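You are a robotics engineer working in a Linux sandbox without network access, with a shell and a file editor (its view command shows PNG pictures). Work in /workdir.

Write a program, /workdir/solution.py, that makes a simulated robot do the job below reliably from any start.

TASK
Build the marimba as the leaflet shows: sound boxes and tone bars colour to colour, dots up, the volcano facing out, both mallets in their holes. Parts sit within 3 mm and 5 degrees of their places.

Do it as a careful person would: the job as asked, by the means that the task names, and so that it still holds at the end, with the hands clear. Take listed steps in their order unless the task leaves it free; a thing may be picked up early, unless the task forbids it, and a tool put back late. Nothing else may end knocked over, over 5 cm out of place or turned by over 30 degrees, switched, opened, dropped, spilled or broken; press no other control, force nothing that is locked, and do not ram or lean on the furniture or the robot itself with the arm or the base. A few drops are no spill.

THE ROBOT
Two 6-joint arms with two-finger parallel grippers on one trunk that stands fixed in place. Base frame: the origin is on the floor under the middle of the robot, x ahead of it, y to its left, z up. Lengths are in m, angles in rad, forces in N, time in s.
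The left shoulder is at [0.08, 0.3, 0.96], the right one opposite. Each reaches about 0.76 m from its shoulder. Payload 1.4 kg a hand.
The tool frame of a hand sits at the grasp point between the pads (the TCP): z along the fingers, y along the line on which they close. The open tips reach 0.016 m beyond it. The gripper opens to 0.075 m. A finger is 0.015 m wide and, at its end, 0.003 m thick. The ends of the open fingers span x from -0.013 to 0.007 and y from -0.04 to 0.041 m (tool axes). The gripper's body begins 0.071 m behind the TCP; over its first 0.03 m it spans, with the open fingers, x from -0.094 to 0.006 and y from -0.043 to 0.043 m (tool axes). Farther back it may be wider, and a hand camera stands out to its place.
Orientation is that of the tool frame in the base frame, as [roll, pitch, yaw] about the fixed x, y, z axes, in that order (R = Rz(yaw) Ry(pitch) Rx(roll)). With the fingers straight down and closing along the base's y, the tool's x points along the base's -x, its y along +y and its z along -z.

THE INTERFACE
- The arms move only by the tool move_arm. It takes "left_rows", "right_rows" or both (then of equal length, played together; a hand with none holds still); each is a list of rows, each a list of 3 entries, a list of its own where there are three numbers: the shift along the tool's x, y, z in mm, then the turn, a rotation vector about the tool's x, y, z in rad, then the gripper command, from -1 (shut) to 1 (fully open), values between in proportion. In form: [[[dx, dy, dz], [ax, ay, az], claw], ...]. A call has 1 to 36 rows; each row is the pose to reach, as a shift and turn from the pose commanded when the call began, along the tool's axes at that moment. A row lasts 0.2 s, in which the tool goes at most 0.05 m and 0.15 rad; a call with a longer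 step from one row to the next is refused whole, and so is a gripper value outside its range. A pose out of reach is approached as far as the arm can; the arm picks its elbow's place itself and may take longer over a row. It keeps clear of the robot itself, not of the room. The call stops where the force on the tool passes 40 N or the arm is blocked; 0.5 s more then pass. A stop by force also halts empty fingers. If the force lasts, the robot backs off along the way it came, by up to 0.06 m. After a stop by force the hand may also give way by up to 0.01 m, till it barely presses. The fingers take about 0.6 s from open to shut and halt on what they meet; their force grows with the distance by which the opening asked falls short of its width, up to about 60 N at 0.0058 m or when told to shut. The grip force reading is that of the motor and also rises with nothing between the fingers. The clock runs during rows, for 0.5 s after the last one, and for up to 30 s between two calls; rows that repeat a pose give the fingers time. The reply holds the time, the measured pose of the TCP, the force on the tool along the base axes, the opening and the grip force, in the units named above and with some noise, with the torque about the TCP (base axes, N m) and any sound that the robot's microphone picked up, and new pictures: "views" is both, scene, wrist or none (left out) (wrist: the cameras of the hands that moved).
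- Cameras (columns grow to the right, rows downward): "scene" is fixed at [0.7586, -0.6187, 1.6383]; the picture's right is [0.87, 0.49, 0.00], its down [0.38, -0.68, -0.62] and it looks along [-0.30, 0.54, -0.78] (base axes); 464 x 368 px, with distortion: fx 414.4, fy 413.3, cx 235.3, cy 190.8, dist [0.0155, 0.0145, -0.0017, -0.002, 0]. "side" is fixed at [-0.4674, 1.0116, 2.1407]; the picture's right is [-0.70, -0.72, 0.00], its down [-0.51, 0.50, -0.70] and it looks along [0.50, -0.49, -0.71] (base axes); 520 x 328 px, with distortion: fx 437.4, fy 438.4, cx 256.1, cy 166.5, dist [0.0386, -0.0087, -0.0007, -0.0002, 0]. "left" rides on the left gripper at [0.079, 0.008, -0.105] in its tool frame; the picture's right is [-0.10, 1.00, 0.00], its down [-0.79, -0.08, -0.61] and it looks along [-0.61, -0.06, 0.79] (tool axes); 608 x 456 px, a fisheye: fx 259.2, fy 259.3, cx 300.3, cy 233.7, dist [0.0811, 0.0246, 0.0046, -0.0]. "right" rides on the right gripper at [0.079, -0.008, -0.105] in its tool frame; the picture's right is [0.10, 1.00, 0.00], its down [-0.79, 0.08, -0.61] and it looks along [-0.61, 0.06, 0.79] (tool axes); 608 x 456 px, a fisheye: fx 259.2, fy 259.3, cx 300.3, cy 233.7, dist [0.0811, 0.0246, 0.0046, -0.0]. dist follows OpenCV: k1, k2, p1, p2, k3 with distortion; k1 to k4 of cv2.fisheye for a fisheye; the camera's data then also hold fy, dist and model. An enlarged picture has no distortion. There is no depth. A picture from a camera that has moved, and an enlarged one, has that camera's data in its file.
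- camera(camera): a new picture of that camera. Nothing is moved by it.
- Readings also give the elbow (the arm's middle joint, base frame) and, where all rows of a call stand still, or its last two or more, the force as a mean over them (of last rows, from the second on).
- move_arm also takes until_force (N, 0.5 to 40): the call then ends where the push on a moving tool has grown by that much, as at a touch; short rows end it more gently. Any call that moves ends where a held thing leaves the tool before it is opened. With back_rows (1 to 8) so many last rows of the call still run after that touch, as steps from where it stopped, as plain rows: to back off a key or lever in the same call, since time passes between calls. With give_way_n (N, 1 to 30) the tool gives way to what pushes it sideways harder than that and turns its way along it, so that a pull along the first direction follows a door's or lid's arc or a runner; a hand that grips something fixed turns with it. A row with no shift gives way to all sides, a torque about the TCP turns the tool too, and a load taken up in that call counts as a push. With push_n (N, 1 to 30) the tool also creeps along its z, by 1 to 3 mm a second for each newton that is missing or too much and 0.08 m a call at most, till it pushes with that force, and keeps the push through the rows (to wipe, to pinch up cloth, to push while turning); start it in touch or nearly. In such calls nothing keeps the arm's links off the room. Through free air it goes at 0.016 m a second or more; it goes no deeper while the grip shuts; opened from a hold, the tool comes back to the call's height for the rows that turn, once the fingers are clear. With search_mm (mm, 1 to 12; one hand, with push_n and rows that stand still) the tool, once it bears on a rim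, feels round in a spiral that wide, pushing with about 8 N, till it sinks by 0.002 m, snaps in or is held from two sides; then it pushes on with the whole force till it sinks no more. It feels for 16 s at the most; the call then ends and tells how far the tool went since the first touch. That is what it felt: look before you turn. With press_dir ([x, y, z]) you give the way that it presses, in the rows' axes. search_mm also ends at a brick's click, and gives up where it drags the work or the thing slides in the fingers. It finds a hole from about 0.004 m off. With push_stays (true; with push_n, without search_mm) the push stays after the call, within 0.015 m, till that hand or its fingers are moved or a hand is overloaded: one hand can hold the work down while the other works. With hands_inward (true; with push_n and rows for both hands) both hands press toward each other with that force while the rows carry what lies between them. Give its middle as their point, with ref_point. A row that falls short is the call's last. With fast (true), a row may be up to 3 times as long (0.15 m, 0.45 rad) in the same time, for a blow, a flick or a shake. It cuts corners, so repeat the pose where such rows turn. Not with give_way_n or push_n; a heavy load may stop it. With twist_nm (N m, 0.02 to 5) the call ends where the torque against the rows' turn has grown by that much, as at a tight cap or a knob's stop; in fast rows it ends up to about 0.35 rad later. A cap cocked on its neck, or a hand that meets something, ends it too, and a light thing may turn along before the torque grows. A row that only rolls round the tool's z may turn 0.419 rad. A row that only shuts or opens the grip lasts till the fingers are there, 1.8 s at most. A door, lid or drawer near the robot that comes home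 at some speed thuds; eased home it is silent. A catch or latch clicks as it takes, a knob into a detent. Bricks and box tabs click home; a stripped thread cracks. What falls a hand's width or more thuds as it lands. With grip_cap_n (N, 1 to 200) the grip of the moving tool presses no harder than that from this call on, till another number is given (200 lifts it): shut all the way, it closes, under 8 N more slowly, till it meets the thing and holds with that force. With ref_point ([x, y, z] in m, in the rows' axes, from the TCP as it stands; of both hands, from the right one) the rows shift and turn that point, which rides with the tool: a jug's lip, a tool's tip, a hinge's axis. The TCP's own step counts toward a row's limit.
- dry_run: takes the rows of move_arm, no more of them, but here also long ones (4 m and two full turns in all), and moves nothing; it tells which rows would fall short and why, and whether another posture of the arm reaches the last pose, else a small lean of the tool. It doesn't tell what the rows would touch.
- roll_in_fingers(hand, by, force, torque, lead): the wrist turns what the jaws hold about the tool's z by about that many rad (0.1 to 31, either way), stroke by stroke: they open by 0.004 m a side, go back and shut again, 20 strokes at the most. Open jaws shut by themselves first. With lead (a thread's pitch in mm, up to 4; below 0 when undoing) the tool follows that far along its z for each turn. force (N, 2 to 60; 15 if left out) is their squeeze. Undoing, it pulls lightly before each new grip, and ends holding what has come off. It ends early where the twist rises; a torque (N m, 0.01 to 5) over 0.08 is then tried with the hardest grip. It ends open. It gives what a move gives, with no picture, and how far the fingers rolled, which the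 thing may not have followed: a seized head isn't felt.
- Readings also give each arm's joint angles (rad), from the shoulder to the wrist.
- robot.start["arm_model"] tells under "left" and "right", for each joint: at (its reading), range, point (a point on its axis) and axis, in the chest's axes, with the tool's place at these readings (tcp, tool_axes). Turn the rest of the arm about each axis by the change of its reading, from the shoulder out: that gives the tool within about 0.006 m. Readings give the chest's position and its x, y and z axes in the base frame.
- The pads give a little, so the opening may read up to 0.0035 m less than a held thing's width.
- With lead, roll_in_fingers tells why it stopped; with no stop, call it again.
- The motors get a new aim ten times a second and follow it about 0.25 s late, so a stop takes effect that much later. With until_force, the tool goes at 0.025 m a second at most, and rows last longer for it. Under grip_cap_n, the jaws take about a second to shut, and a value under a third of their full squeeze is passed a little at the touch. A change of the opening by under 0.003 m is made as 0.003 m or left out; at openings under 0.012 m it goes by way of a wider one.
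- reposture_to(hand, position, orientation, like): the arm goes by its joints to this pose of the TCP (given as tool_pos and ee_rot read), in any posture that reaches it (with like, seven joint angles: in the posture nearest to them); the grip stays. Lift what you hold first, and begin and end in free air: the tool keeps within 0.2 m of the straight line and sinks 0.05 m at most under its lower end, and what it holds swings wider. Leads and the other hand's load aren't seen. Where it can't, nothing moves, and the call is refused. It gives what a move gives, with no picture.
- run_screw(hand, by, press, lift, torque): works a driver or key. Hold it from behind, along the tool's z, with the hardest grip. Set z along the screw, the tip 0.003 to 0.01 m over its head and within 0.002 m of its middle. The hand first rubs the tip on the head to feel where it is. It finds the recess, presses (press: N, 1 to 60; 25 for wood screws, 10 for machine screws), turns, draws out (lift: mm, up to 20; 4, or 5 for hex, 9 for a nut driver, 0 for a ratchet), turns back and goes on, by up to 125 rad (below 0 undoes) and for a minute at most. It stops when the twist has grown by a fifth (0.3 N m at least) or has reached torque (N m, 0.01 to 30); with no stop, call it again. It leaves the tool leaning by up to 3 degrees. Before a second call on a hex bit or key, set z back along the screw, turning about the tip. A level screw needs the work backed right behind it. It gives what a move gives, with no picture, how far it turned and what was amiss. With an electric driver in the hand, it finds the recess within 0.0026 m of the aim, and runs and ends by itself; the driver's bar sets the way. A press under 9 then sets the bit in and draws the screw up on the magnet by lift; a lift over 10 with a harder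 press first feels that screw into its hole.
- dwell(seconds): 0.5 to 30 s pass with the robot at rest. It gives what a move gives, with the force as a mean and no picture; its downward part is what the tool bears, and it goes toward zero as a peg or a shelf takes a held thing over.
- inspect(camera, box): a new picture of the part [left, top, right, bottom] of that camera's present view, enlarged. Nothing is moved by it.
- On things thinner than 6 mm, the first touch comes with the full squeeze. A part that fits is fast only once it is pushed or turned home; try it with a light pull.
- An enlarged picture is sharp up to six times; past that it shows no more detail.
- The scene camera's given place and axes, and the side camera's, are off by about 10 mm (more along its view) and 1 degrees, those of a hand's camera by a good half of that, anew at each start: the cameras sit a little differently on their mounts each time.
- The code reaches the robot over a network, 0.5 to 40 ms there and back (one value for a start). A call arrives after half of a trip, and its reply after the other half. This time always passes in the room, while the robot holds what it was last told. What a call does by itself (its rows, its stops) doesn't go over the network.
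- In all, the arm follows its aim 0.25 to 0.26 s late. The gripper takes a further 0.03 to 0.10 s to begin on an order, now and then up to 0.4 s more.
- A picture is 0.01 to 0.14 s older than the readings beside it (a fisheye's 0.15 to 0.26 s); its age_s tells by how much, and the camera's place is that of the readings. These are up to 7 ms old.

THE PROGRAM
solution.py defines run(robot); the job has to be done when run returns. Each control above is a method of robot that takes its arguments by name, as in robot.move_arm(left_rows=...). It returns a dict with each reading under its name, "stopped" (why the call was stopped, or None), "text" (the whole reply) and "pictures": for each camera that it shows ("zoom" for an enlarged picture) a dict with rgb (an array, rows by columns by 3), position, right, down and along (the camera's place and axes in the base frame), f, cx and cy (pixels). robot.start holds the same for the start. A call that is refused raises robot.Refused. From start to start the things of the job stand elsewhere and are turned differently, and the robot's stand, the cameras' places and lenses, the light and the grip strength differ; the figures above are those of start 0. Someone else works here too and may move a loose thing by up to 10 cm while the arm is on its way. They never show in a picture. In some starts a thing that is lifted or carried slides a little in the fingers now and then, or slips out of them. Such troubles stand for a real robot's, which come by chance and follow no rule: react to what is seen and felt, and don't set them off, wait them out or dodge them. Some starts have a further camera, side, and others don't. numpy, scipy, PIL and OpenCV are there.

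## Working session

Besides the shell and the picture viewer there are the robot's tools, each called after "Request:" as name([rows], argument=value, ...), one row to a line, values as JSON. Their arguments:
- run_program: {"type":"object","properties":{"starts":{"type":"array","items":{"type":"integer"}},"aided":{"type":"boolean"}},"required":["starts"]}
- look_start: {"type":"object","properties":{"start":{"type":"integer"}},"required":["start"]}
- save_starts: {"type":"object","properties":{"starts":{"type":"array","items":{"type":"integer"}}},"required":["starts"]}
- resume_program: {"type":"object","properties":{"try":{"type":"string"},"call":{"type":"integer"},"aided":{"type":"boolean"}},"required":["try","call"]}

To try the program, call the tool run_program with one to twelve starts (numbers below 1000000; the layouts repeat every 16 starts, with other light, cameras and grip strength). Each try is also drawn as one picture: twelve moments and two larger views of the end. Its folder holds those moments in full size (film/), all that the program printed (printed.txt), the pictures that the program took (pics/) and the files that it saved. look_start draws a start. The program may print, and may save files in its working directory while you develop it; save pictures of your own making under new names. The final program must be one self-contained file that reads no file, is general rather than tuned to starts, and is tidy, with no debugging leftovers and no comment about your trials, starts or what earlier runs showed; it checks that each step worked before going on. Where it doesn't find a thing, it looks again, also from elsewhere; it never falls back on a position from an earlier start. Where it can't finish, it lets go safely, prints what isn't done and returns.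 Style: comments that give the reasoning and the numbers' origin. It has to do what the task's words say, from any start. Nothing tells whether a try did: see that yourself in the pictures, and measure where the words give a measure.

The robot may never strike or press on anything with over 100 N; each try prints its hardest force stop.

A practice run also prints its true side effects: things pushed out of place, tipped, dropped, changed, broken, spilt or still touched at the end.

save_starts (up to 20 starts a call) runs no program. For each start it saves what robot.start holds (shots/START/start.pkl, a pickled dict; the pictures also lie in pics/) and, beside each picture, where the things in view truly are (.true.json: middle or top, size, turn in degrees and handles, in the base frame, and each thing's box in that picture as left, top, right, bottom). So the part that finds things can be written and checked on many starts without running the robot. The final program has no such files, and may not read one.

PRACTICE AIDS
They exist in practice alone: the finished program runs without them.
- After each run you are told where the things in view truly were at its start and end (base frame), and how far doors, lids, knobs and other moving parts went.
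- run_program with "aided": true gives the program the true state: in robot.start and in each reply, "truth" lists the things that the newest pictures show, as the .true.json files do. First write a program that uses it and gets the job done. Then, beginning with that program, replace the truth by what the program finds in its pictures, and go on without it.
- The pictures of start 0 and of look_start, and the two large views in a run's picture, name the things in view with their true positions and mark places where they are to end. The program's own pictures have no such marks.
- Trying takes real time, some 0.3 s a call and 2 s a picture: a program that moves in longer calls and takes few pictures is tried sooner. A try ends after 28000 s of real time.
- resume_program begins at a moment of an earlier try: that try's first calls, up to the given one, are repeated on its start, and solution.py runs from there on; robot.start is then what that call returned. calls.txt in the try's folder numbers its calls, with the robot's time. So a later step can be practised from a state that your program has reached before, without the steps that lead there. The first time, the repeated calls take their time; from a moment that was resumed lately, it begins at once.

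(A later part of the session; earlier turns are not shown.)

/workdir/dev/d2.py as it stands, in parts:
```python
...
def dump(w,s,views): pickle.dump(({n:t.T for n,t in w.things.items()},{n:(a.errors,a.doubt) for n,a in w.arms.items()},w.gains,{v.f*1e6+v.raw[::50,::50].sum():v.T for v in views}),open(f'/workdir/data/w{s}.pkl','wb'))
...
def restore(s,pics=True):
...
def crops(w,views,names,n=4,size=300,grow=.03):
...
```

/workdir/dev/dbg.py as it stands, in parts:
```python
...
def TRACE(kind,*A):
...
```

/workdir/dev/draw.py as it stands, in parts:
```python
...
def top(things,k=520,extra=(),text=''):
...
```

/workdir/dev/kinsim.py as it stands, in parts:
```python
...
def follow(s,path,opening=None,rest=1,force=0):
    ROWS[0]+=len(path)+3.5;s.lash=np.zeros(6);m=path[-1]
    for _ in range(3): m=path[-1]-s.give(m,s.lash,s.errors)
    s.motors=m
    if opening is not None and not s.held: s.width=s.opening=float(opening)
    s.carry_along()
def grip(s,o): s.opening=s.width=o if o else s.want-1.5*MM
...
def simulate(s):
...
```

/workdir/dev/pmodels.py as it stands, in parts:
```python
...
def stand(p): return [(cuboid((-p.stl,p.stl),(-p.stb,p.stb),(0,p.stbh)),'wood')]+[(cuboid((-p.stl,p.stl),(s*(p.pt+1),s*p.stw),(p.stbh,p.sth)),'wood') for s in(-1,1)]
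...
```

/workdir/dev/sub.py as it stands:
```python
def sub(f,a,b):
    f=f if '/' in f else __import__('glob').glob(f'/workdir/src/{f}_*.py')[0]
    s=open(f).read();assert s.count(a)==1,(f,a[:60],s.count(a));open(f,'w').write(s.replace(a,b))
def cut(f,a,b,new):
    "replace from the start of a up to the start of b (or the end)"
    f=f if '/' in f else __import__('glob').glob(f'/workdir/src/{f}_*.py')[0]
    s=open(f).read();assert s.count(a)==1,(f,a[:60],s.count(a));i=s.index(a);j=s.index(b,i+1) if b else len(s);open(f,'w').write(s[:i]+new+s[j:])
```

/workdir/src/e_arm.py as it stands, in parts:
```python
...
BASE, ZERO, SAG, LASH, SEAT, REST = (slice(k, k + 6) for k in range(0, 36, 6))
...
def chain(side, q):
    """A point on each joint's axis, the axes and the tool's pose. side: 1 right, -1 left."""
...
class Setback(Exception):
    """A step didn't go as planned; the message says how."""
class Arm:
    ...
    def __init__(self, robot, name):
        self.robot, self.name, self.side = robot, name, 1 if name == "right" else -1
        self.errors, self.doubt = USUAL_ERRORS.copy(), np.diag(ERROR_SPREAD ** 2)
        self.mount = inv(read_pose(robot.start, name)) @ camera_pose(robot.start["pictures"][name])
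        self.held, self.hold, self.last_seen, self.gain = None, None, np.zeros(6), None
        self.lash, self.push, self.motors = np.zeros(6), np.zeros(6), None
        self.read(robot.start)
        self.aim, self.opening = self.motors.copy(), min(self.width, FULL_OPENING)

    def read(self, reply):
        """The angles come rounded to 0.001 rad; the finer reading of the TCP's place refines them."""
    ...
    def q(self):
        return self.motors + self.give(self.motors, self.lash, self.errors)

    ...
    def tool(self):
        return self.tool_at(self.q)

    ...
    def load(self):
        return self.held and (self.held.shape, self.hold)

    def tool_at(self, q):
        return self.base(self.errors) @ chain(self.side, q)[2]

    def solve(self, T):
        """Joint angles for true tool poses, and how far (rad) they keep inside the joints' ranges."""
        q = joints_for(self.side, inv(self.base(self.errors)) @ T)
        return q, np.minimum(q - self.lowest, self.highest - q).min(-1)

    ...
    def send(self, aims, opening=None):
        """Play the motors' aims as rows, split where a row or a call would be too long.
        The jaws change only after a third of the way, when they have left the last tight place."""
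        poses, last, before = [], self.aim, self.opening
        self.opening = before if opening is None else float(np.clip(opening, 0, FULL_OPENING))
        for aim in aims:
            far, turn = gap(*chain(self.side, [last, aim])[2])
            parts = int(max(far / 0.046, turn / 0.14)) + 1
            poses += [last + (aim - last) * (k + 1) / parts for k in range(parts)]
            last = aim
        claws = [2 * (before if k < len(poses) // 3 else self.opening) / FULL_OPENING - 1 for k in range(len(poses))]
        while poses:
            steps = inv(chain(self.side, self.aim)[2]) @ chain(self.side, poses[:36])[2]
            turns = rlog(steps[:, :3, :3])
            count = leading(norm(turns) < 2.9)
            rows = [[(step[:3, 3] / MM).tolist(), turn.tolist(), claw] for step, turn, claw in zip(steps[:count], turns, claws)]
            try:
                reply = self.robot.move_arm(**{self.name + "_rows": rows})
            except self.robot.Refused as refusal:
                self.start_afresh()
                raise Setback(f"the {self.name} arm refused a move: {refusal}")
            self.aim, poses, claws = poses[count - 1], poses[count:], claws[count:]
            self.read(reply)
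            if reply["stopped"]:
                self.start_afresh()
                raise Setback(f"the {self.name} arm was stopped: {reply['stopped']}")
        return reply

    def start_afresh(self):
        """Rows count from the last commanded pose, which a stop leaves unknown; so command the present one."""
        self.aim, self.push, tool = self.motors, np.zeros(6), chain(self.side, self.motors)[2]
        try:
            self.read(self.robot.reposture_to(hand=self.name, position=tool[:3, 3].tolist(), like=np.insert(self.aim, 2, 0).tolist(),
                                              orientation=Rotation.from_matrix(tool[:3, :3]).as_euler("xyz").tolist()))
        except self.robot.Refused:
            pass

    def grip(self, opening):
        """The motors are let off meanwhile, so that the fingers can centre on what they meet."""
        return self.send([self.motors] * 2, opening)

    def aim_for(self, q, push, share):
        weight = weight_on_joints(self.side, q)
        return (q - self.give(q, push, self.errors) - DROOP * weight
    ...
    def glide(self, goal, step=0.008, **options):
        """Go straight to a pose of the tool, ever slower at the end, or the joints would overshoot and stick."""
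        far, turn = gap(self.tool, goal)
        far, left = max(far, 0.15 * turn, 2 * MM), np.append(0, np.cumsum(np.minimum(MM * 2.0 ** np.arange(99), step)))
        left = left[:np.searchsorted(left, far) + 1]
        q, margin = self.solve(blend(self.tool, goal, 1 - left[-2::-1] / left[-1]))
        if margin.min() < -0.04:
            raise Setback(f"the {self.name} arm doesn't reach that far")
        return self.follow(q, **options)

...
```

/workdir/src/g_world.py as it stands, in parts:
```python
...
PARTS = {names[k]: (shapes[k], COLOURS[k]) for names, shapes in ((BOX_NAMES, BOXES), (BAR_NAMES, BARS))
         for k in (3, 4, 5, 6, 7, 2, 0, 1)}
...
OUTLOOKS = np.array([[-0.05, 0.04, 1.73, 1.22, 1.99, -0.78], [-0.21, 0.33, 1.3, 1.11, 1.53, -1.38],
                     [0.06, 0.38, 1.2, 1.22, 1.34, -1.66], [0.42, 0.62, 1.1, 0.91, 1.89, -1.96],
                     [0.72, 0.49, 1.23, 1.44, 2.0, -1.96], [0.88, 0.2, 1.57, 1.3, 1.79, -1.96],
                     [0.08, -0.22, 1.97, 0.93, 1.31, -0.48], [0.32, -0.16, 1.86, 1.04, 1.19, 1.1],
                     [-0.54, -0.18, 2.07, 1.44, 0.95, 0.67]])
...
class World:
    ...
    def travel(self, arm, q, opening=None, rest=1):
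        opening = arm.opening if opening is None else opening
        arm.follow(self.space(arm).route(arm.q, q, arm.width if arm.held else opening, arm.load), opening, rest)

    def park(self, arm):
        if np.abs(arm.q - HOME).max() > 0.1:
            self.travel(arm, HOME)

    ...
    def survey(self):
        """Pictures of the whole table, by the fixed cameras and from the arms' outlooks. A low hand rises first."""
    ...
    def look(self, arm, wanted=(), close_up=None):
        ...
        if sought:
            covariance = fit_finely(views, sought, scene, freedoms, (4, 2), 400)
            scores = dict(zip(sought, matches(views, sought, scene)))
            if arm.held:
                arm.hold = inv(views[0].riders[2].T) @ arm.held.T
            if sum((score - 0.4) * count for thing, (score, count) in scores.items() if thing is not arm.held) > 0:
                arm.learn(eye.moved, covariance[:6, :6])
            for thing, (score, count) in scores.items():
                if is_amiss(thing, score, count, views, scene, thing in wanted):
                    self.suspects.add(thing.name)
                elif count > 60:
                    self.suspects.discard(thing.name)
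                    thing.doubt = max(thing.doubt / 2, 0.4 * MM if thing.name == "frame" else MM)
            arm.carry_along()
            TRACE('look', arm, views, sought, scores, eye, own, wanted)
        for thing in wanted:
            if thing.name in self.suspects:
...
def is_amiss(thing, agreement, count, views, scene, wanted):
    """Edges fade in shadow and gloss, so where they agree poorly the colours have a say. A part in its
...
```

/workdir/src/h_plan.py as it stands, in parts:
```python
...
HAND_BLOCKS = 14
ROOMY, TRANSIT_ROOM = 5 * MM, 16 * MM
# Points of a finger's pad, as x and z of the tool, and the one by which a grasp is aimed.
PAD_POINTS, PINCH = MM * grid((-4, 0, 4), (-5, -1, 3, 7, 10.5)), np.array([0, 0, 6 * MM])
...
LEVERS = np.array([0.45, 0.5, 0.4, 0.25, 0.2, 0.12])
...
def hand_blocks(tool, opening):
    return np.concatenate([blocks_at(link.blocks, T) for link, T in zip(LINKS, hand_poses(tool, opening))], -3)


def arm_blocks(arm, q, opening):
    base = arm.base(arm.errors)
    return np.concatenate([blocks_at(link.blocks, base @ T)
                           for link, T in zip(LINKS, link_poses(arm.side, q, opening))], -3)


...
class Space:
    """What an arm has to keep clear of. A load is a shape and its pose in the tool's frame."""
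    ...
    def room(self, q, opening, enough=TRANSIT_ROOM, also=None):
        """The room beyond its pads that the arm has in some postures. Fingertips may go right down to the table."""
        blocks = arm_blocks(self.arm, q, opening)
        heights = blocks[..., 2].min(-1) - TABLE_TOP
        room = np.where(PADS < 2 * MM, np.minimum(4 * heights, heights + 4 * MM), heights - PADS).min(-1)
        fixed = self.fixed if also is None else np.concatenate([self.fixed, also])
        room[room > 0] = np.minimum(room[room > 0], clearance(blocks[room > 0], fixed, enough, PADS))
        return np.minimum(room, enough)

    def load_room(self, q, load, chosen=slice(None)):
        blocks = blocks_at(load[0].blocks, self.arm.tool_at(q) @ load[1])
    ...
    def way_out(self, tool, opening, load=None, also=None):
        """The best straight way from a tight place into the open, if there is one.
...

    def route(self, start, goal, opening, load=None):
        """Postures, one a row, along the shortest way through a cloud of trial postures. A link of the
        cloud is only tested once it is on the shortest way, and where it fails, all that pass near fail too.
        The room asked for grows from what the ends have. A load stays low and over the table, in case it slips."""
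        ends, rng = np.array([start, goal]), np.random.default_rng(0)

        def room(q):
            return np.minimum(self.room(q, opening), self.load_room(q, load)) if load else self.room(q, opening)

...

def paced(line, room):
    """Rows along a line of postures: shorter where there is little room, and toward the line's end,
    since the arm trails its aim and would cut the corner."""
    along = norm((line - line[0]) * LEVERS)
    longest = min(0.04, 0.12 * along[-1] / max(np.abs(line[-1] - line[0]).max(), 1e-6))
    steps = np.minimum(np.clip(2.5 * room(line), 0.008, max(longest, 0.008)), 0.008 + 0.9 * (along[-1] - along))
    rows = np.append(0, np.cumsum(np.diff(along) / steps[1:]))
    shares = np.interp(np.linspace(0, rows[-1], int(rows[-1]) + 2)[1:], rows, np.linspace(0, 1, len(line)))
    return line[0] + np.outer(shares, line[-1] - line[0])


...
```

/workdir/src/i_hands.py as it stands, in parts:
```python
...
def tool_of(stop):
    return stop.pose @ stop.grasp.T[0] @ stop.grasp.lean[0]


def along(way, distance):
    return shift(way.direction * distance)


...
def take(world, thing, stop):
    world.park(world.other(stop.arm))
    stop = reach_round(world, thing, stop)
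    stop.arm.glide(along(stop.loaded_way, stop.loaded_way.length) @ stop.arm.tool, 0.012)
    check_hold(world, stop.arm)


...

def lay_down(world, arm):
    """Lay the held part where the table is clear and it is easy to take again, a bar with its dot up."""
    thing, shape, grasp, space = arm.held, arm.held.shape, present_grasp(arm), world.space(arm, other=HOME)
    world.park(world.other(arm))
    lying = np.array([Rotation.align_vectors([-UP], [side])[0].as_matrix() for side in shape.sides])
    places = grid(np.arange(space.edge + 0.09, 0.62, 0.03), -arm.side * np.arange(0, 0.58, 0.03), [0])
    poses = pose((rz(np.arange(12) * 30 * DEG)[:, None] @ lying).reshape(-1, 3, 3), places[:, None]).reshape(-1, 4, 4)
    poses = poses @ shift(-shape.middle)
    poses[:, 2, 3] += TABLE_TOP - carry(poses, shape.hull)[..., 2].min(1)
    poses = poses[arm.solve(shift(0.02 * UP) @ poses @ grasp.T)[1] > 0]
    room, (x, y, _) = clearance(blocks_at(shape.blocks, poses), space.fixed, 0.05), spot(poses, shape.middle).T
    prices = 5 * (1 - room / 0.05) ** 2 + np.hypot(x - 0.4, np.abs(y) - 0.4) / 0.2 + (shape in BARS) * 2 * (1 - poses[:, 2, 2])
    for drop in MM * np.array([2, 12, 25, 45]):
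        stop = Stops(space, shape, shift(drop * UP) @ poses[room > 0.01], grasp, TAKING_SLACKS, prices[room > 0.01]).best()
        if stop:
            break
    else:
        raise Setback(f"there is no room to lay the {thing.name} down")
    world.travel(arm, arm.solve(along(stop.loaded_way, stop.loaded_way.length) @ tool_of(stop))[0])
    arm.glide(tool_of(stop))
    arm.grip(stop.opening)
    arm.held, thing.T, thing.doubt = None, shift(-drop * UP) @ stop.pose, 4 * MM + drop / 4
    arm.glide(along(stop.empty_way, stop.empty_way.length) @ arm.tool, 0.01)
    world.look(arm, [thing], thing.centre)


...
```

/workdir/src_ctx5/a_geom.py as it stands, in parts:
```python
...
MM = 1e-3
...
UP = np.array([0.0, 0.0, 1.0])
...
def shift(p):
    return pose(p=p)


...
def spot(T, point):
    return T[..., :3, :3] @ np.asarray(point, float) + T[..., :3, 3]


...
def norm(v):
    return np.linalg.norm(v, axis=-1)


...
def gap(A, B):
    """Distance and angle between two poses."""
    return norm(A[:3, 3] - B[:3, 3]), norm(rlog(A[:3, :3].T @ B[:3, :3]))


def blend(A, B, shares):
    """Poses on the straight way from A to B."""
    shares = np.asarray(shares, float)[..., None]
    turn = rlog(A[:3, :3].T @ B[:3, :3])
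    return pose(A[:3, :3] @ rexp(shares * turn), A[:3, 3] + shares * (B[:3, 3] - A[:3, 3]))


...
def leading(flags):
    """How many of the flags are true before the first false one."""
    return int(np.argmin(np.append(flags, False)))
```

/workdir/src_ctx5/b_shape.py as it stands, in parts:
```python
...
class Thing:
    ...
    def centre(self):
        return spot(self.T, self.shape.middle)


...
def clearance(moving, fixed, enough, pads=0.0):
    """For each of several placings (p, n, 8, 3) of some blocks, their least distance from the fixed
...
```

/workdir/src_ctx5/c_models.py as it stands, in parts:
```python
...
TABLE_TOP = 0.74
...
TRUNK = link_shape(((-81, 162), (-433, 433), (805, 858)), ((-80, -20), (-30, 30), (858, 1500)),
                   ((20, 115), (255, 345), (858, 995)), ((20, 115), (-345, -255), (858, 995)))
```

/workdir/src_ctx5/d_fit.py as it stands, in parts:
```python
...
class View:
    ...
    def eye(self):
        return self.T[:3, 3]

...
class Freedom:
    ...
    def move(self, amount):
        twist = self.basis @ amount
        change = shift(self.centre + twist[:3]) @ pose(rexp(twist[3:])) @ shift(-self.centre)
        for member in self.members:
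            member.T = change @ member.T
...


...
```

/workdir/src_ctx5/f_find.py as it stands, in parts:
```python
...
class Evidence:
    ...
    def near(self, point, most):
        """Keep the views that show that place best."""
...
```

```bash
cd /workdir; export OMP_NUM_THREADS=1; grep -E "doubt red box|part .* red box" runs/015_start10/log.txt | cut -c1-200 | head -14;  python dev/rl.py 015_start10 161 $(grep -E "doubt red box" runs/015_start10/log.txt | sed -n '2,$p' | tail -3 | sed 's/^\[\([0-9]*\).*/\1/') H380
```

```text
[161 t281 r580] doubt red box 0.28/70 colour -1.00
[201 t339 r691] part 2 red box 2.85 0.63 [540.5 169.8 816.5]
[271 t458 r867] doubt red box 0.53/175 colour 1.34
[493 t808 r1815] doubt red box 0.52/92 colour 2.64
[507 t819 r1850] doubt red box 0.37/54 colour 2.32
[512 t823 r1860] doubt red box 0.37/54 colour 2.49
[540 t873 r1987] doubt red box 0.20/61 colour 0.09
[546 t878 r2003] doubt red box 0.20/60 colour 0.08
[554 t885 r2024] doubt red box 0.18/71 colour -0.21
[568 t912 r2075] part 2 red box 1.58 0.25 [553.3 161.4 797.3]
[568 t912 r2076] part 4 red box 1.58 0.25 [553.3 161.4 797.3]
[568 t912 r2076] part 8 red box 1.58 0.25 [553.3 161.4 797.3]
[568 t912 r2077] part 16 red box 1.58 0.25 [553.3 161.4 797.3]
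[618 t982 r2209] part 2 red box 1.12 0.39 [541.8 170.1 821.4]
```

View /workdir/v/s.png

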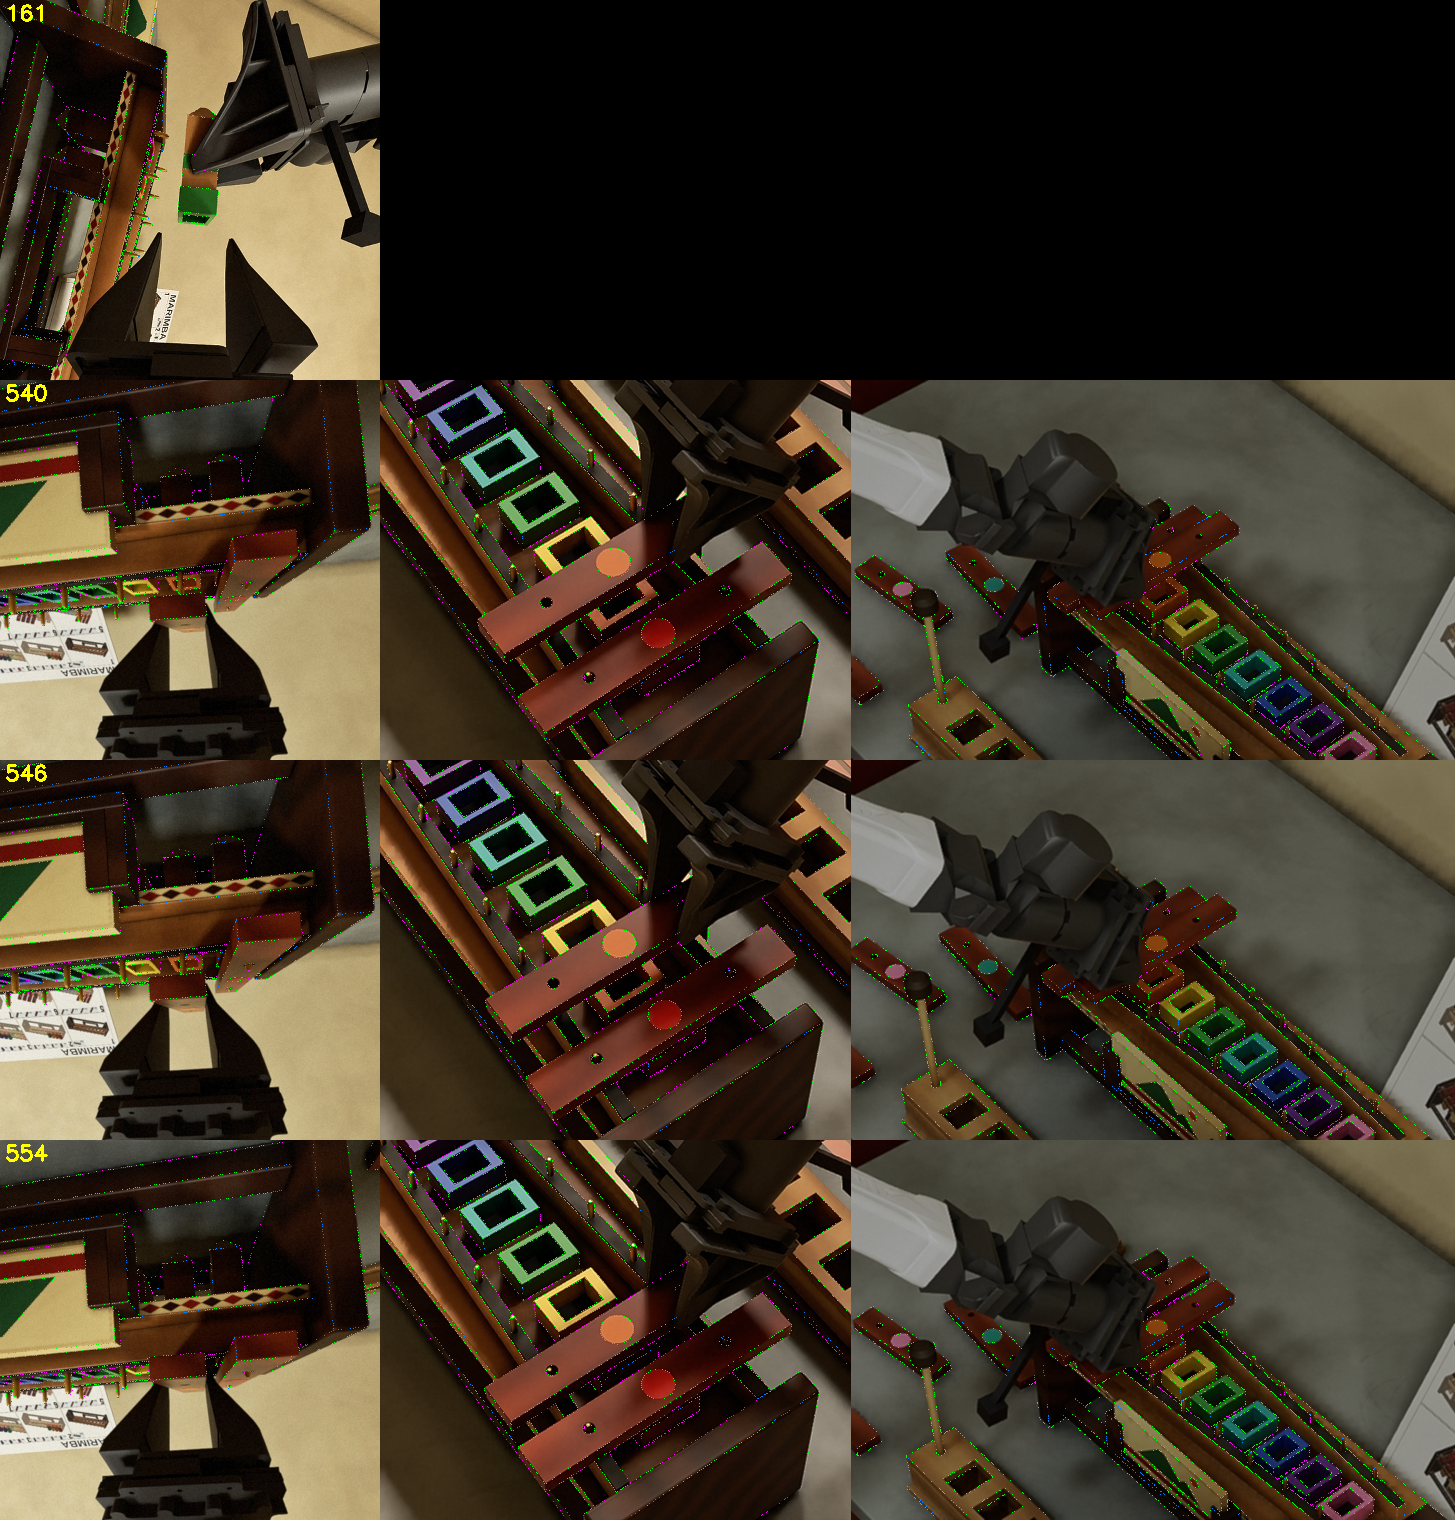

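```bash
cd /workdir; export OMP_NUM_THREADS=1; cat dev/draw.py; cat > dev/draw3.py <<'EOF'
from draw import *
ims=[]
for s in map(int,sys.argv[1:]):
    w=restore(s,False)[0];T=pickle.load(open(f'/tmp/end{s}.pkl','rb'))
    for n,t in T.items(): w[n].T=t
    ims.append(top(w.scene,640,text=str(s))[20:-20])
if len(ims)%2: ims.append(ims[0]*0)
cv2.imwrite('/workdir/v/a0.png',np.vstack([np.hstack(ims[i:i+2]) for i in range(0,len(ims),2)]))
EOF
python dev/draw3.py 0 2 4 5 9 12 13 15
```

```text
from d2 import *
def top(things,k=520,extra=(),text=''):
    im=np.full((int(.8*k),int(1.26*k),3),235,np.uint8);P=lambda p:np.c_[(.63-p[:,1])*k,(.92-p[:,0])*k].round().astype(np.int32)
    for s in(1,-1):
        for r in(.555,.65,.75): cv2.circle(im,tuple(P(np.array([[.06,.3*s]]))[0].tolist()),int(r*k),(205,205,205),1)
    B=[]
    for t in list(things)+list(extra):
        if t.name=='table': cv2.line(im,*[tuple(p.tolist()) for p in P(np.array([[t.T[0,3],1],[t.T[0,3],-1]]))],(150,150,150));continue
        c=t.name.split()[0];col=np.clip(PAINTS.get(c,dict(frame=(150,110,70),rack=(200,170,120),panel=(230,220,90),stand=(150,110,70),leaflet=(255,255,255),robot=(120,160,200)).get(c,(70,70,70))),0,255)[::-1]
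        for b in blocks_at(t.shape.blocks,t.T): B.append((b[:,2].max(),cv2.convexHull(P(b)),tuple(map(int,col))))
    for z,h,c in sorted(B,key=lambda b:b[0]): cv2.fillConvexPoly(im,h,c);cv2.polylines(im,[h],True,(40,40,40),1)
    cv2.putText(im,text,(5,22),0,.7,(0,0,200),2);return im
if __name__=='__main__':
    ims=[top(restore(s,False)[0].scene,400,text=str(s)) for s in range(16)]
    cv2.imwrite('/workdir/v/a.png',np.vstack([np.hstack(ims[i:i+4]) for i in range(0,16,4)]))
```

View /workdir/v/a0.png

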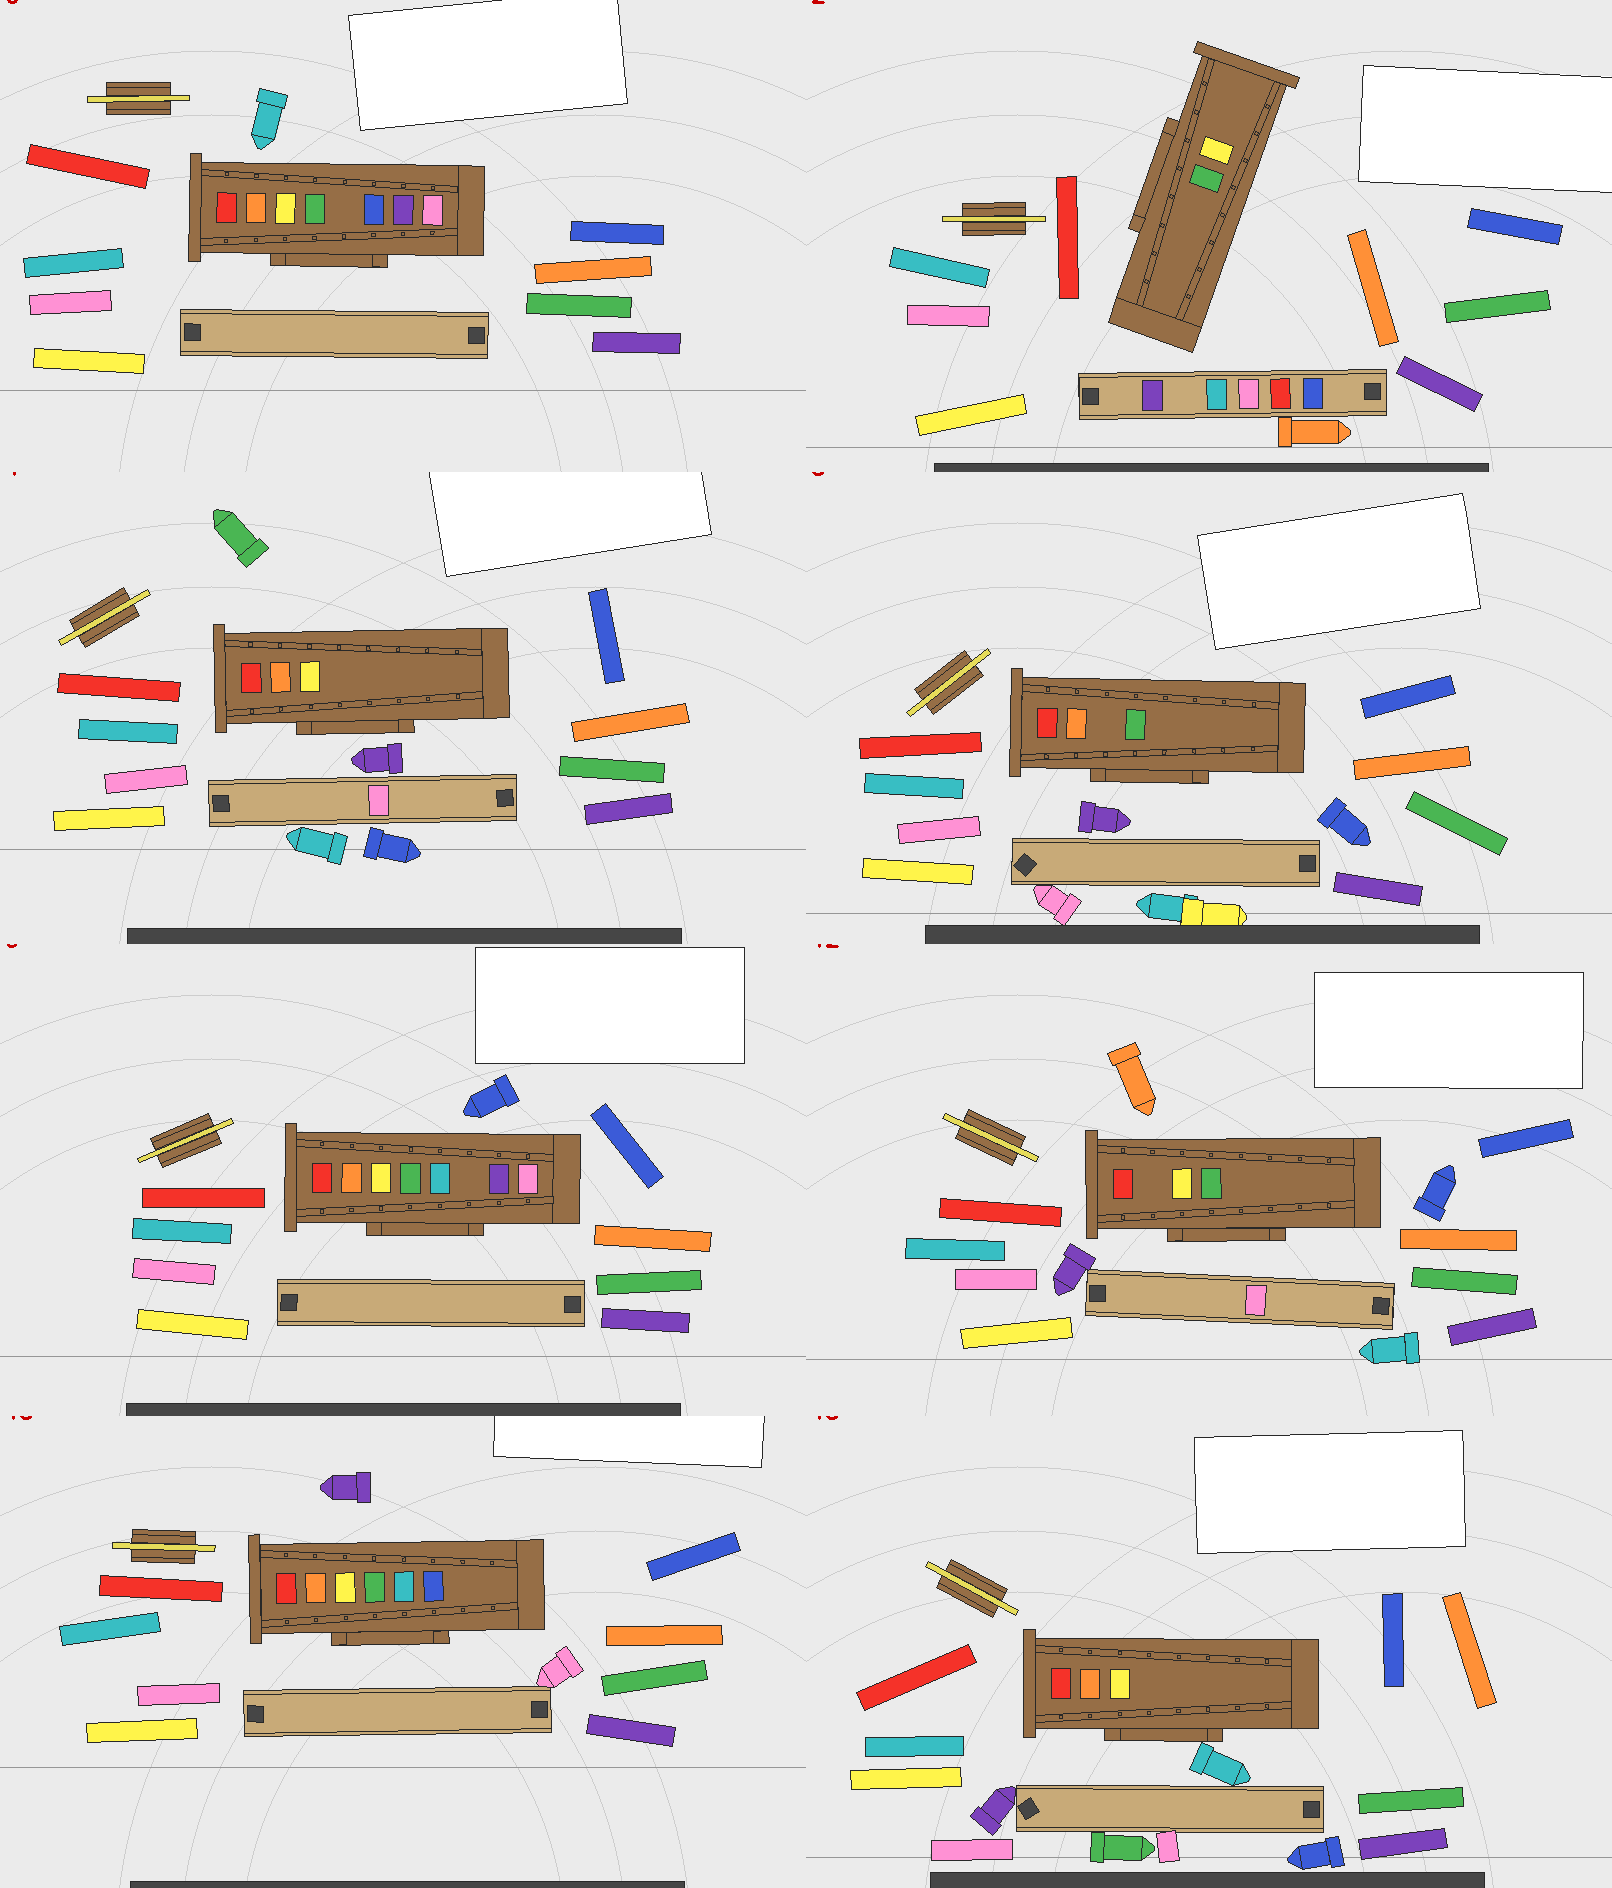

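```bash
cd /workdir; export OMP_NUM_THREADS=1; cp -r src src_ctx6; cat > /tmp/e.py <<'EOF'
from sub import *
cut('e','''            self.aim, poses, claws = poses[count - 1]''','''    def grip(self''','''            self.aim, poses, claws = poses[count - 1], poses[count:], claws[count:]
            self.read(reply)
            short = gap(*chain(self.side, [self.aim, self.motors])[2])[0] if "out of reach" in reply["text"] else 0
            if reply["stopped"] or short or self.adrift:
                self.start_afresh()
            if reply["stopped"] or short > 0.025:
                raise Setback(f"the {self.name} arm was stopped: {reply['stopped'] or 'out of reach'}")
        return reply

    def start_afresh(self):
        """Rows count from the last commanded pose, which is unknown after a stop or a row that fell short;
        so command the present one. If that is refused, it is tried again after the next move."""
        self.aim, self.push, tool = self.motors, np.zeros(6), chain(self.side, self.motors)[2]
        try:
            self.read(self.robot.reposture_to(hand=self.name, position=tool[:3, 3].tolist(), like=np.insert(self.aim, 2, 0).tolist(),
                                              orientation=Rotation.from_matrix(tool[:3, :3]).as_euler("xyz").tolist()))
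            self.adrift = False
        except self.robot.Refused:
            self.adrift = True
        TRACE('afresh', self.name, self.adrift)

''')
sub('e','self.lash, self.push, self.motors = np.zeros(6), np.zeros(6), None','self.lash, self.push, self.motors, self.adrift = np.zeros(6), np.zeros(6), None, False')
sub('e','''        q, margin = self.solve(blend(self.tool, goal, 1 - left[-2::-1] / left[-1]))
        if margin.min() < -0.04:
            raise Setback(f"the {self.name} arm doesn't reach that far")
        return self.follow(q, **options)''','''        q = self.solve(blend(self.tool, goal, 1 - left[-2::-1] / left[-1]))[0]
        return self.follow(np.clip(q, self.lowest - 0.04, self.highest + 0.02), **options)''')
sub('h','''        """The room beyond its pads that the arm has in some postures. Fingertips may go right down to the table."""
        blocks = arm_blocks(self.arm, q, opening)
''','''        """The room beyond its pads that the arm has in some postures. Fingertips may go right down to the table.
        The robot shuns its own trunk by the motors' angles, so near the trunk those must be clear too."""
        blocks = arm_blocks(self.arm, q, opening)
''')
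sub('h','''        return np.minimum(room, enough)

    def load_room''','''        near = (room > 0) & (blocks[:, :HAND_BLOCKS, :, 0].min((1, 2)) < TRUNK.high[0] + 0.03)
        if near.any():
            hand = hand_blocks(chain(self.arm.side, q[near] - self.arm.errors[ZERO])[2], np.broadcast_to(opening, len(q))[near])
            room[near] = np.minimum(room[near], clearance(hand, TRUNK.blocks, enough, SELF_PAD))
        return np.minimum(room, enough)

    def load_room''')
sub('h','ROOMY, TRANSIT_ROOM = 5 * MM, 16 * MM','ROOMY, TRANSIT_ROOM = 5 * MM, 16 * MM\nSELF_PAD = 7 * MM       # rows fall short up to 5 mm off the trunk, and aims lie a little beyond their goals')
sub('c','((20, 115), (255, 345), (858, 995)), ((20, 115), (-345, -255), (858, 995)))','((12, 123), (247, 353), (858, 995)), ((12, 123), (-353, -247), (858, 995)))')
sub('i','stop.arm.glide(along(stop.loaded_way, stop.loaded_way.length) @ stop.arm.tool, 0.012)','stop.arm.glide(along(stop.loaded_way, stop.loaded_way.length) @ tool_of(stop), 0.012)')
sub('g','''                if is_amiss(thing, score, count, views, scene, thing in wanted):''','''                if thing.name not in self.seated and is_amiss(thing, score, count, views, scene, thing in wanted):''')
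sub('g','''    def park(self, arm):''','''    def back_out(self, arm):
        """Leave a tight place by the best straight way."""
        space = self.space(arm)
        room = min(space.room(arm.q[None], arm.width)[0], space.load_room(arm.q[None], arm.load)[0] if arm.held else 1)
        way = room < 2 * MM and space.way_out(arm.tool, arm.width, arm.load)
        if way:
            arm.glide(shift(way.direction * way.length) @ arm.tool)

    def park(self, arm):''')
sub('k','''                    lay_down(world, arm)

    def work''','''                    world.back_out(arm)
                    lay_down(world, arm)
            world.back_out(arm)

    def work''')
EOF
PYTHONPATH=dev python /tmp/e.py
cat > dev/r3.py <<'EOF'
from kinsim import *
st,_=survey(0);print([np.round(j['range'],2).tolist() for j in st['arm_model']['right']['joints']] if 'joints' in st['arm_model']['right'] else st['arm_model']['right'])
_route=Space.route;CASES=[]
def route(s,start,goal,opening,load=None):
    try: return _route(s,start,goal,opening,load)
    except Setback:
        e=np.array([start,goal]);print('  NOWAY',s.arm.name,e.tolist() and e,'room',s.room(e,opening)*1000,load and s.load_room(e,load)*1000,s.arm.tool_at(e)[:,:3,3],sys._getframe(2).f_code.co_name,flush=True)
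        pickle.dump((s.arm.name,s.arm.errors,s.fixed,s.edge,start,goal,opening,load and ([n for n,p in PARTS.items() if p[0] is load[0]][0],load[1])),open(f'/workdir/data/noway{sys.argv[1]}_{len(CASES)}.pkl','wb'));CASES.append(1)
        if len(CASES)>1: sys.exit()
        raise
Space.route=route
simulate(int(sys.argv[1]))
EOF
python dev/r3.py 8 & python dev/r3.py 13 | tail -n +2; wait
```

```text
{'at': [0.69272, 0.1487, 0.0, 1.47027, 1.50971, 1.59069, 0.68225], 'range': [[-2.58309, 3.01942], [-1.53589, 2.05949], [0.0, 0.0], [0.03491, 3.05433], [-1.53589, 1.53589], [0.03491, 3.10669], [-2.05949, 2.05949]], 'point': [[0.06, -0.3, -0.0409], [0.0754, -0.2872, 0.0], [0.0754, -0.2872, 0.0], [0.1055, -0.2622, 0.2611], [0.296, -0.1041, 0.3092], [0.3272, -0.0783, 0.2357], [0.2976, -0.1038, 0.1999]], 'axis': [[0.0, 0.0, 1.0], [-0.6386, 0.7695, 0.0], [0.0, 0.0, 0.0], [-0.6386, 0.7695, 0.0], [-0.6386, 0.7695, 0.0], [-0.7694, -0.6386, -0.0129], [0.0226, -0.007, -0.9997]], 'slides': [False, False, False, False, False, False, False], 'tcp': [0.2565, -0.1051, 0.068], 'tool_axes': [[-0.9997, -0.0104, -0.0225], [-0.0102, 0.9999, -0.0073], [0.0226, -0.007, -0.9997]]}
  NOWAY right [[ 0.2   0.26  2.54  0.48  1.46  0.71]
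 [ 1.08  0.3   2.22 -0.27  1.92 -0.55]] room [16. 16.] [14.95 16.  ] [[ 0.21 -0.23  0.78]
 [ 0.34  0.05  0.88]] hand_over
  NOWAY right [[ 0.2   0.26  2.54  0.48  1.46  0.71]
 [ 0.37  0.25  1.92  0.78  0.42 -1.41]] room [16. 16.] [14.95 16.  ] [[ 0.21 -0.23  0.78]
 [ 0.34 -0.05  0.95]] hand_over
  NOWAY right [[ 0.39  0.58  1.81  0.49  1.56 -1.91]
 [ 0.02  0.88  1.51  0.71  0.89  1.51]] room [11.91  1.48] None [[ 0.5  -0.16  0.81]
 [ 0.5  -0.15  0.81]] nudge
  NOWAY right [[ 0.12  0.71  1.52  0.86  1.88  1.32]
 [-0.11  1.22  0.64  1.49  1.33  0.83]] room [11.36 13.95] None [[ 0.49 -0.26  0.81]
 [ 0.52 -0.28  0.82]] reach_round
```

```bash
cd /workdir; export OMP_NUM_THREADS=1; cat > /tmp/e.py <<'EOF'
from sub import *
cut('h','    def route(self, start, goal','def paced(','''
class Route:
    """A way for an arm between two postures. The room asked for grows from what the ends have.
    A load stays low and over the table, in case it slips."""

    def __init__(self, space, start, goal, opening, load):
        self.space, self.arm, self.opening, self.load = space, space.arm, opening, load
        self.ends, self.rng, self.wish = np.array([start, goal]), np.random.default_rng(0), 0.9 * TRANSIT_ROOM
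        self.at_ends = self.room(self.ends) - 0.25 * np.abs(self.room(self.ends)) - MM

    def room(self, q):
        room = self.space.room(q, self.opening)
        return np.minimum(room, self.space.load_room(q, self.load)) if self.load else room

    def lack(self, q):
        asked = np.minimum((self.at_ends + 0.2 * norm((q[:, None] - self.ends) * LEVERS)).min(1), self.wish)
        if not self.load:
            return asked - self.room(q)
        x, y, _ = spot(self.arm.tool_at(np.vstack([self.ends, q])) @ self.load[1], self.load[0].middle).T
        beyond = np.maximum(min(*x[:2] - 0.015, self.space.edge + 0.04) - x, np.abs(y) - max(*np.abs(y[:2]) + 0.03, 0.55))
        return np.maximum(asked - self.room(q), beyond[2:])

    @staticmethod
    def line(a, b):
        return np.linspace(a, b, int(norm((b - a) * LEVERS) / 0.008) + 2)

    def within_range(self, q):
        return np.clip(q, self.arm.lowest + 0.02, self.arm.highest - 0.02)

    def cloud(self, count):
        """Free postures above the straight line, and `count` more that are scattered about those."""
        shares = np.concatenate([np.repeat(np.linspace(0, 1, 5), 6), np.clip(self.rng.uniform(-0.2, 1.2, count), 0, 1)])
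        rises = np.concatenate([np.tile([0.02, 0.05, 0.09, 0.13, 0.17, 0.22], 5), self.rng.uniform(0, 0.25, count)])
        below = self.arm.tool_at(self.ends[0] + np.outer(shares, self.ends[1] - self.ends[0]))
        nodes = self.arm.solve(shift(np.outer(rises, UP)) @ below)[0]
        nodes[30:] += self.rng.normal(0, 0.07, (count, 6)) * self.rng.random((count, 1)) / LEVERS
        nodes = self.within_range(nodes)
        return nodes[self.lack(nodes) <= 0]

    def groped(self, tries):
        """The corners of some free way, if trees that are grown at random from both ends meet."""
        def grow(tree, target):
            branch = min(tree, key=lambda branch: norm((branch[-1] - target) * LEVERS))
            points = self.line(branch[-1], target)[1:]
            free = leading(self.lack(points) <= 0)
            tree += [branch + [points[free - 1]]] if free > 1 or free == len(points) else []
            return free == len(points)

        trees, hints = [[[end]] for end in self.ends], np.vstack([self.cloud(100), OUTLOOKS])
        for k in range(tries):
            own, other = trees[k % 2], trees[1 - k % 2]
            base = hints[self.rng.integers(len(hints))] if k % 6 < 2 else own[self.rng.integers(len(own))][-1]
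            size = len(own)
            grow(own, self.within_range(base + self.rng.normal(0, 0.05, 6) / LEVERS))
            if len(own) > size and grow(other, own[-1][-1]):
                return trees[0][-1] + trees[1][-1][-2::-1]
        return None

    def shortest(self, between, sure=False):
        """The corners of the shortest way through some postures, or None; if `sure`, they make a free way
        as they stand. A link is only tested once it is on the shortest way, and where it fails, all that pass near fail too."""
        nodes = np.vstack([self.ends[0], *between, self.ends[1]])
        heights, spans = self.arm.tool_at(nodes)[:, 2, 3] - TABLE_TOP, norm((nodes[:, None] - nodes) * LEVERS) + 1e-9
        lengths = (spans + 0.03) * (1 + bool(self.load) * (heights + heights[:, None]))
        free, barred = np.eye(len(nodes), k=1, dtype=bool) & sure, np.zeros(spans.shape, bool)
        for _ in range(100):
            before, path = dijkstra(np.where(barred & ~free, np.inf, lengths), indices=0, return_predecessors=True)[1], [len(nodes) - 1]
            while path[0] > 0:
                path.insert(0, before[path[0]])
            link = next((link for link in zip(path, path[1:]) if not free[link]), None) if path[0] == 0 else ()
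            if not link:
                return nodes[path] if link is None else None
            points = self.line(*nodes[list(link)])
            lacking = self.lack(points)
            free[link], barred[link] = lacking.max() <= 0, True
            if lacking.max() > 0:
                far = norm((nodes - points[lacking.argmax()]) * LEVERS)
                ahead = (far[:, None] ** 2 - far ** 2 + spans ** 2) / (2 * spans)
                share = np.clip(ahead, 0, spans)
                barred |= far[:, None] ** 2 - share * (2 * ahead - share) < min(lacking.max() + 0.015, 0.7 * far[[0, -1]].min()) ** 2
        return nodes if sure else None

    def rows(self):
        corners = self.shortest(self.cloud(0))
        corners = self.shortest(self.cloud(100)) if corners is None else corners
        for self.wish, tries in ((self.wish, 200), (8 * MM, 300), (3 * MM, 500)):
            found = corners is None and self.groped(tries)
            if found:
                corners = self.shortest([q for a, b in zip(found, found[1:]) for q in ((a + b) / 2, b)][:-1], True)
        if corners is None:
            raise Setback(f"the {self.arm.name} arm has no clear way")
        return [q for a, b in zip(corners, corners[1:]) for q in paced(self.line(a, b), self.room)]


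''')
sub('g','arm.follow(self.space(arm).route(arm.q, q, arm.width if arm.held else opening, arm.load), opening, rest)','arm.follow(Route(self.space(arm), arm.q, q, arm.width if arm.held else opening, arm.load).rows(), opening, rest)')
EOF
PYTHONPATH=dev python /tmp/e.py
cat > dev/r4.py <<'EOF'
from d2 import *
for f in sorted(glob.glob('/workdir/data/noway*.pkl')):
    name,err,fixed,edge,start,goal,opening,load=pickle.load(open(f,'rb'));w=restore(0,False)[0];a=w.arms[name];a.errors=err;sp=w.space(a);sp.fixed,sp.edge=fixed,edge
    load=load and (PARTS[load[0]][0],load[1]);t=time.time();r=Route(sp,start,goal,opening,load);g=r.groped;log=[]
    r.groped=lambda n:(log.append(n),g(n))[1]
    try: q=np.array(r.rows());print(f[-12:],len(q),log,f'{time.time()-t:.1f}s room {r.room(q).min()*1000:.1f}',a.tool_at(q[::max(len(q)//7,1)])[:,:3,3].round(2).tolist())
    except Setback as e: print(f,e,time.time()-t)
EOF
python dev/r4.py
```

```text
oway13_0.pkl 61 [200] 0.6s room 1.5 [[0.52, -0.15, 0.83], [0.51, -0.17, 0.86], [0.54, -0.19, 1.05], [0.52, -0.18, 0.99], [0.51, -0.16, 0.94], [0.53, -0.17, 0.9], [0.5, -0.18, 0.84], [0.5, -0.17, 0.81]]
oway13_1.pkl 21 [200] 0.1s room 13.3 [[0.5, -0.26, 0.82], [0.5, -0.27, 0.84], [0.52, -0.3, 0.85], [0.53, -0.29, 0.84], [0.53, -0.28, 0.84], [0.53, -0.27, 0.84], [0.53, -0.27, 0.84]]
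noway8_0.pkl 37 [200, 300] 1.4s room 8.3 [[0.21, -0.23, 0.77], [0.25, -0.23, 0.81], [0.29, -0.23, 0.88], [0.32, -0.22, 0.94], [0.35, -0.11, 0.94], [0.35, 0.01, 0.96], [0.34, 0.08, 0.96], [0.34, 0.05, 0.88]]
noway8_1.pkl 26 [200, 300] 1.1s room 9.9 [[0.22, -0.23, 0.78], [0.24, -0.23, 0.81], [0.26, -0.23, 0.82], [0.29, -0.22, 0.84], [0.31, -0.21, 0.86], [0.33, -0.18, 0.91], [0.34, -0.17, 0.94], [0.34, -0.11, 0.94], [0.34, -0.06, 0.95]]
```

```bash
cd /workdir; export OMP_NUM_THREADS=1; cat > dev/r5.py <<'EOF'
from d2 import *
rows=[]
for s,n in((5,'yellow box'),(5,'pink box'),(15,'green box'),(2,'orange box'),(4,'teal box')):
    w,v=restore(s);rows.append(crops(w,v,[n],5,280,.04));t=w[n]
    print(s,n,t.centre.round(3),'tilt',np.degrees(np.arcsin(t.T[2,2])).round(0),'edge',w['table'].T[0,3].round(3),'trunk',w['trunk'].T[:3,3].round(3),'rack',w['rack'].T[:3,3].round(3),'frame',w['frame'].T[:3,3].round(3))
cv2.imwrite('/workdir/v/s.png',np.vstack(rows))
EOF
python dev/r5.py
```

```text
5 yellow box [ 0.2  -0.01  0.77] tilt 29.0 edge 0.2 trunk [ 0.02  0.01 -0.  ] rack [0.28 0.07 0.74] frame [0.49 0.09 0.74]
5 pink box [0.22 0.24 0.75] tilt 2.0 edge 0.2 trunk [ 0.02  0.01 -0.  ] rack [0.28 0.07 0.74] frame [0.49 0.09 0.74]
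15 green box [0.21 0.14 0.75] tilt 1.0 edge 0.2 trunk [ 0.01  0.   -0.  ] rack [0.28 0.06 0.74] frame [0.47 0.07 0.74]
2 orange box [ 0.21 -0.16  0.75] tilt 1.0 edge 0.19 trunk [ 0. -0. -0.] rack [ 0.27 -0.04  0.74] frame [0.59 0.01 0.74]
4 teal box [0.31 0.14 0.75] tilt 1.0 edge 0.3 trunk [ 0.01 -0.   -0.  ] rack [0.38 0.06 0.74] frame [0.57 0.08 0.74]
```

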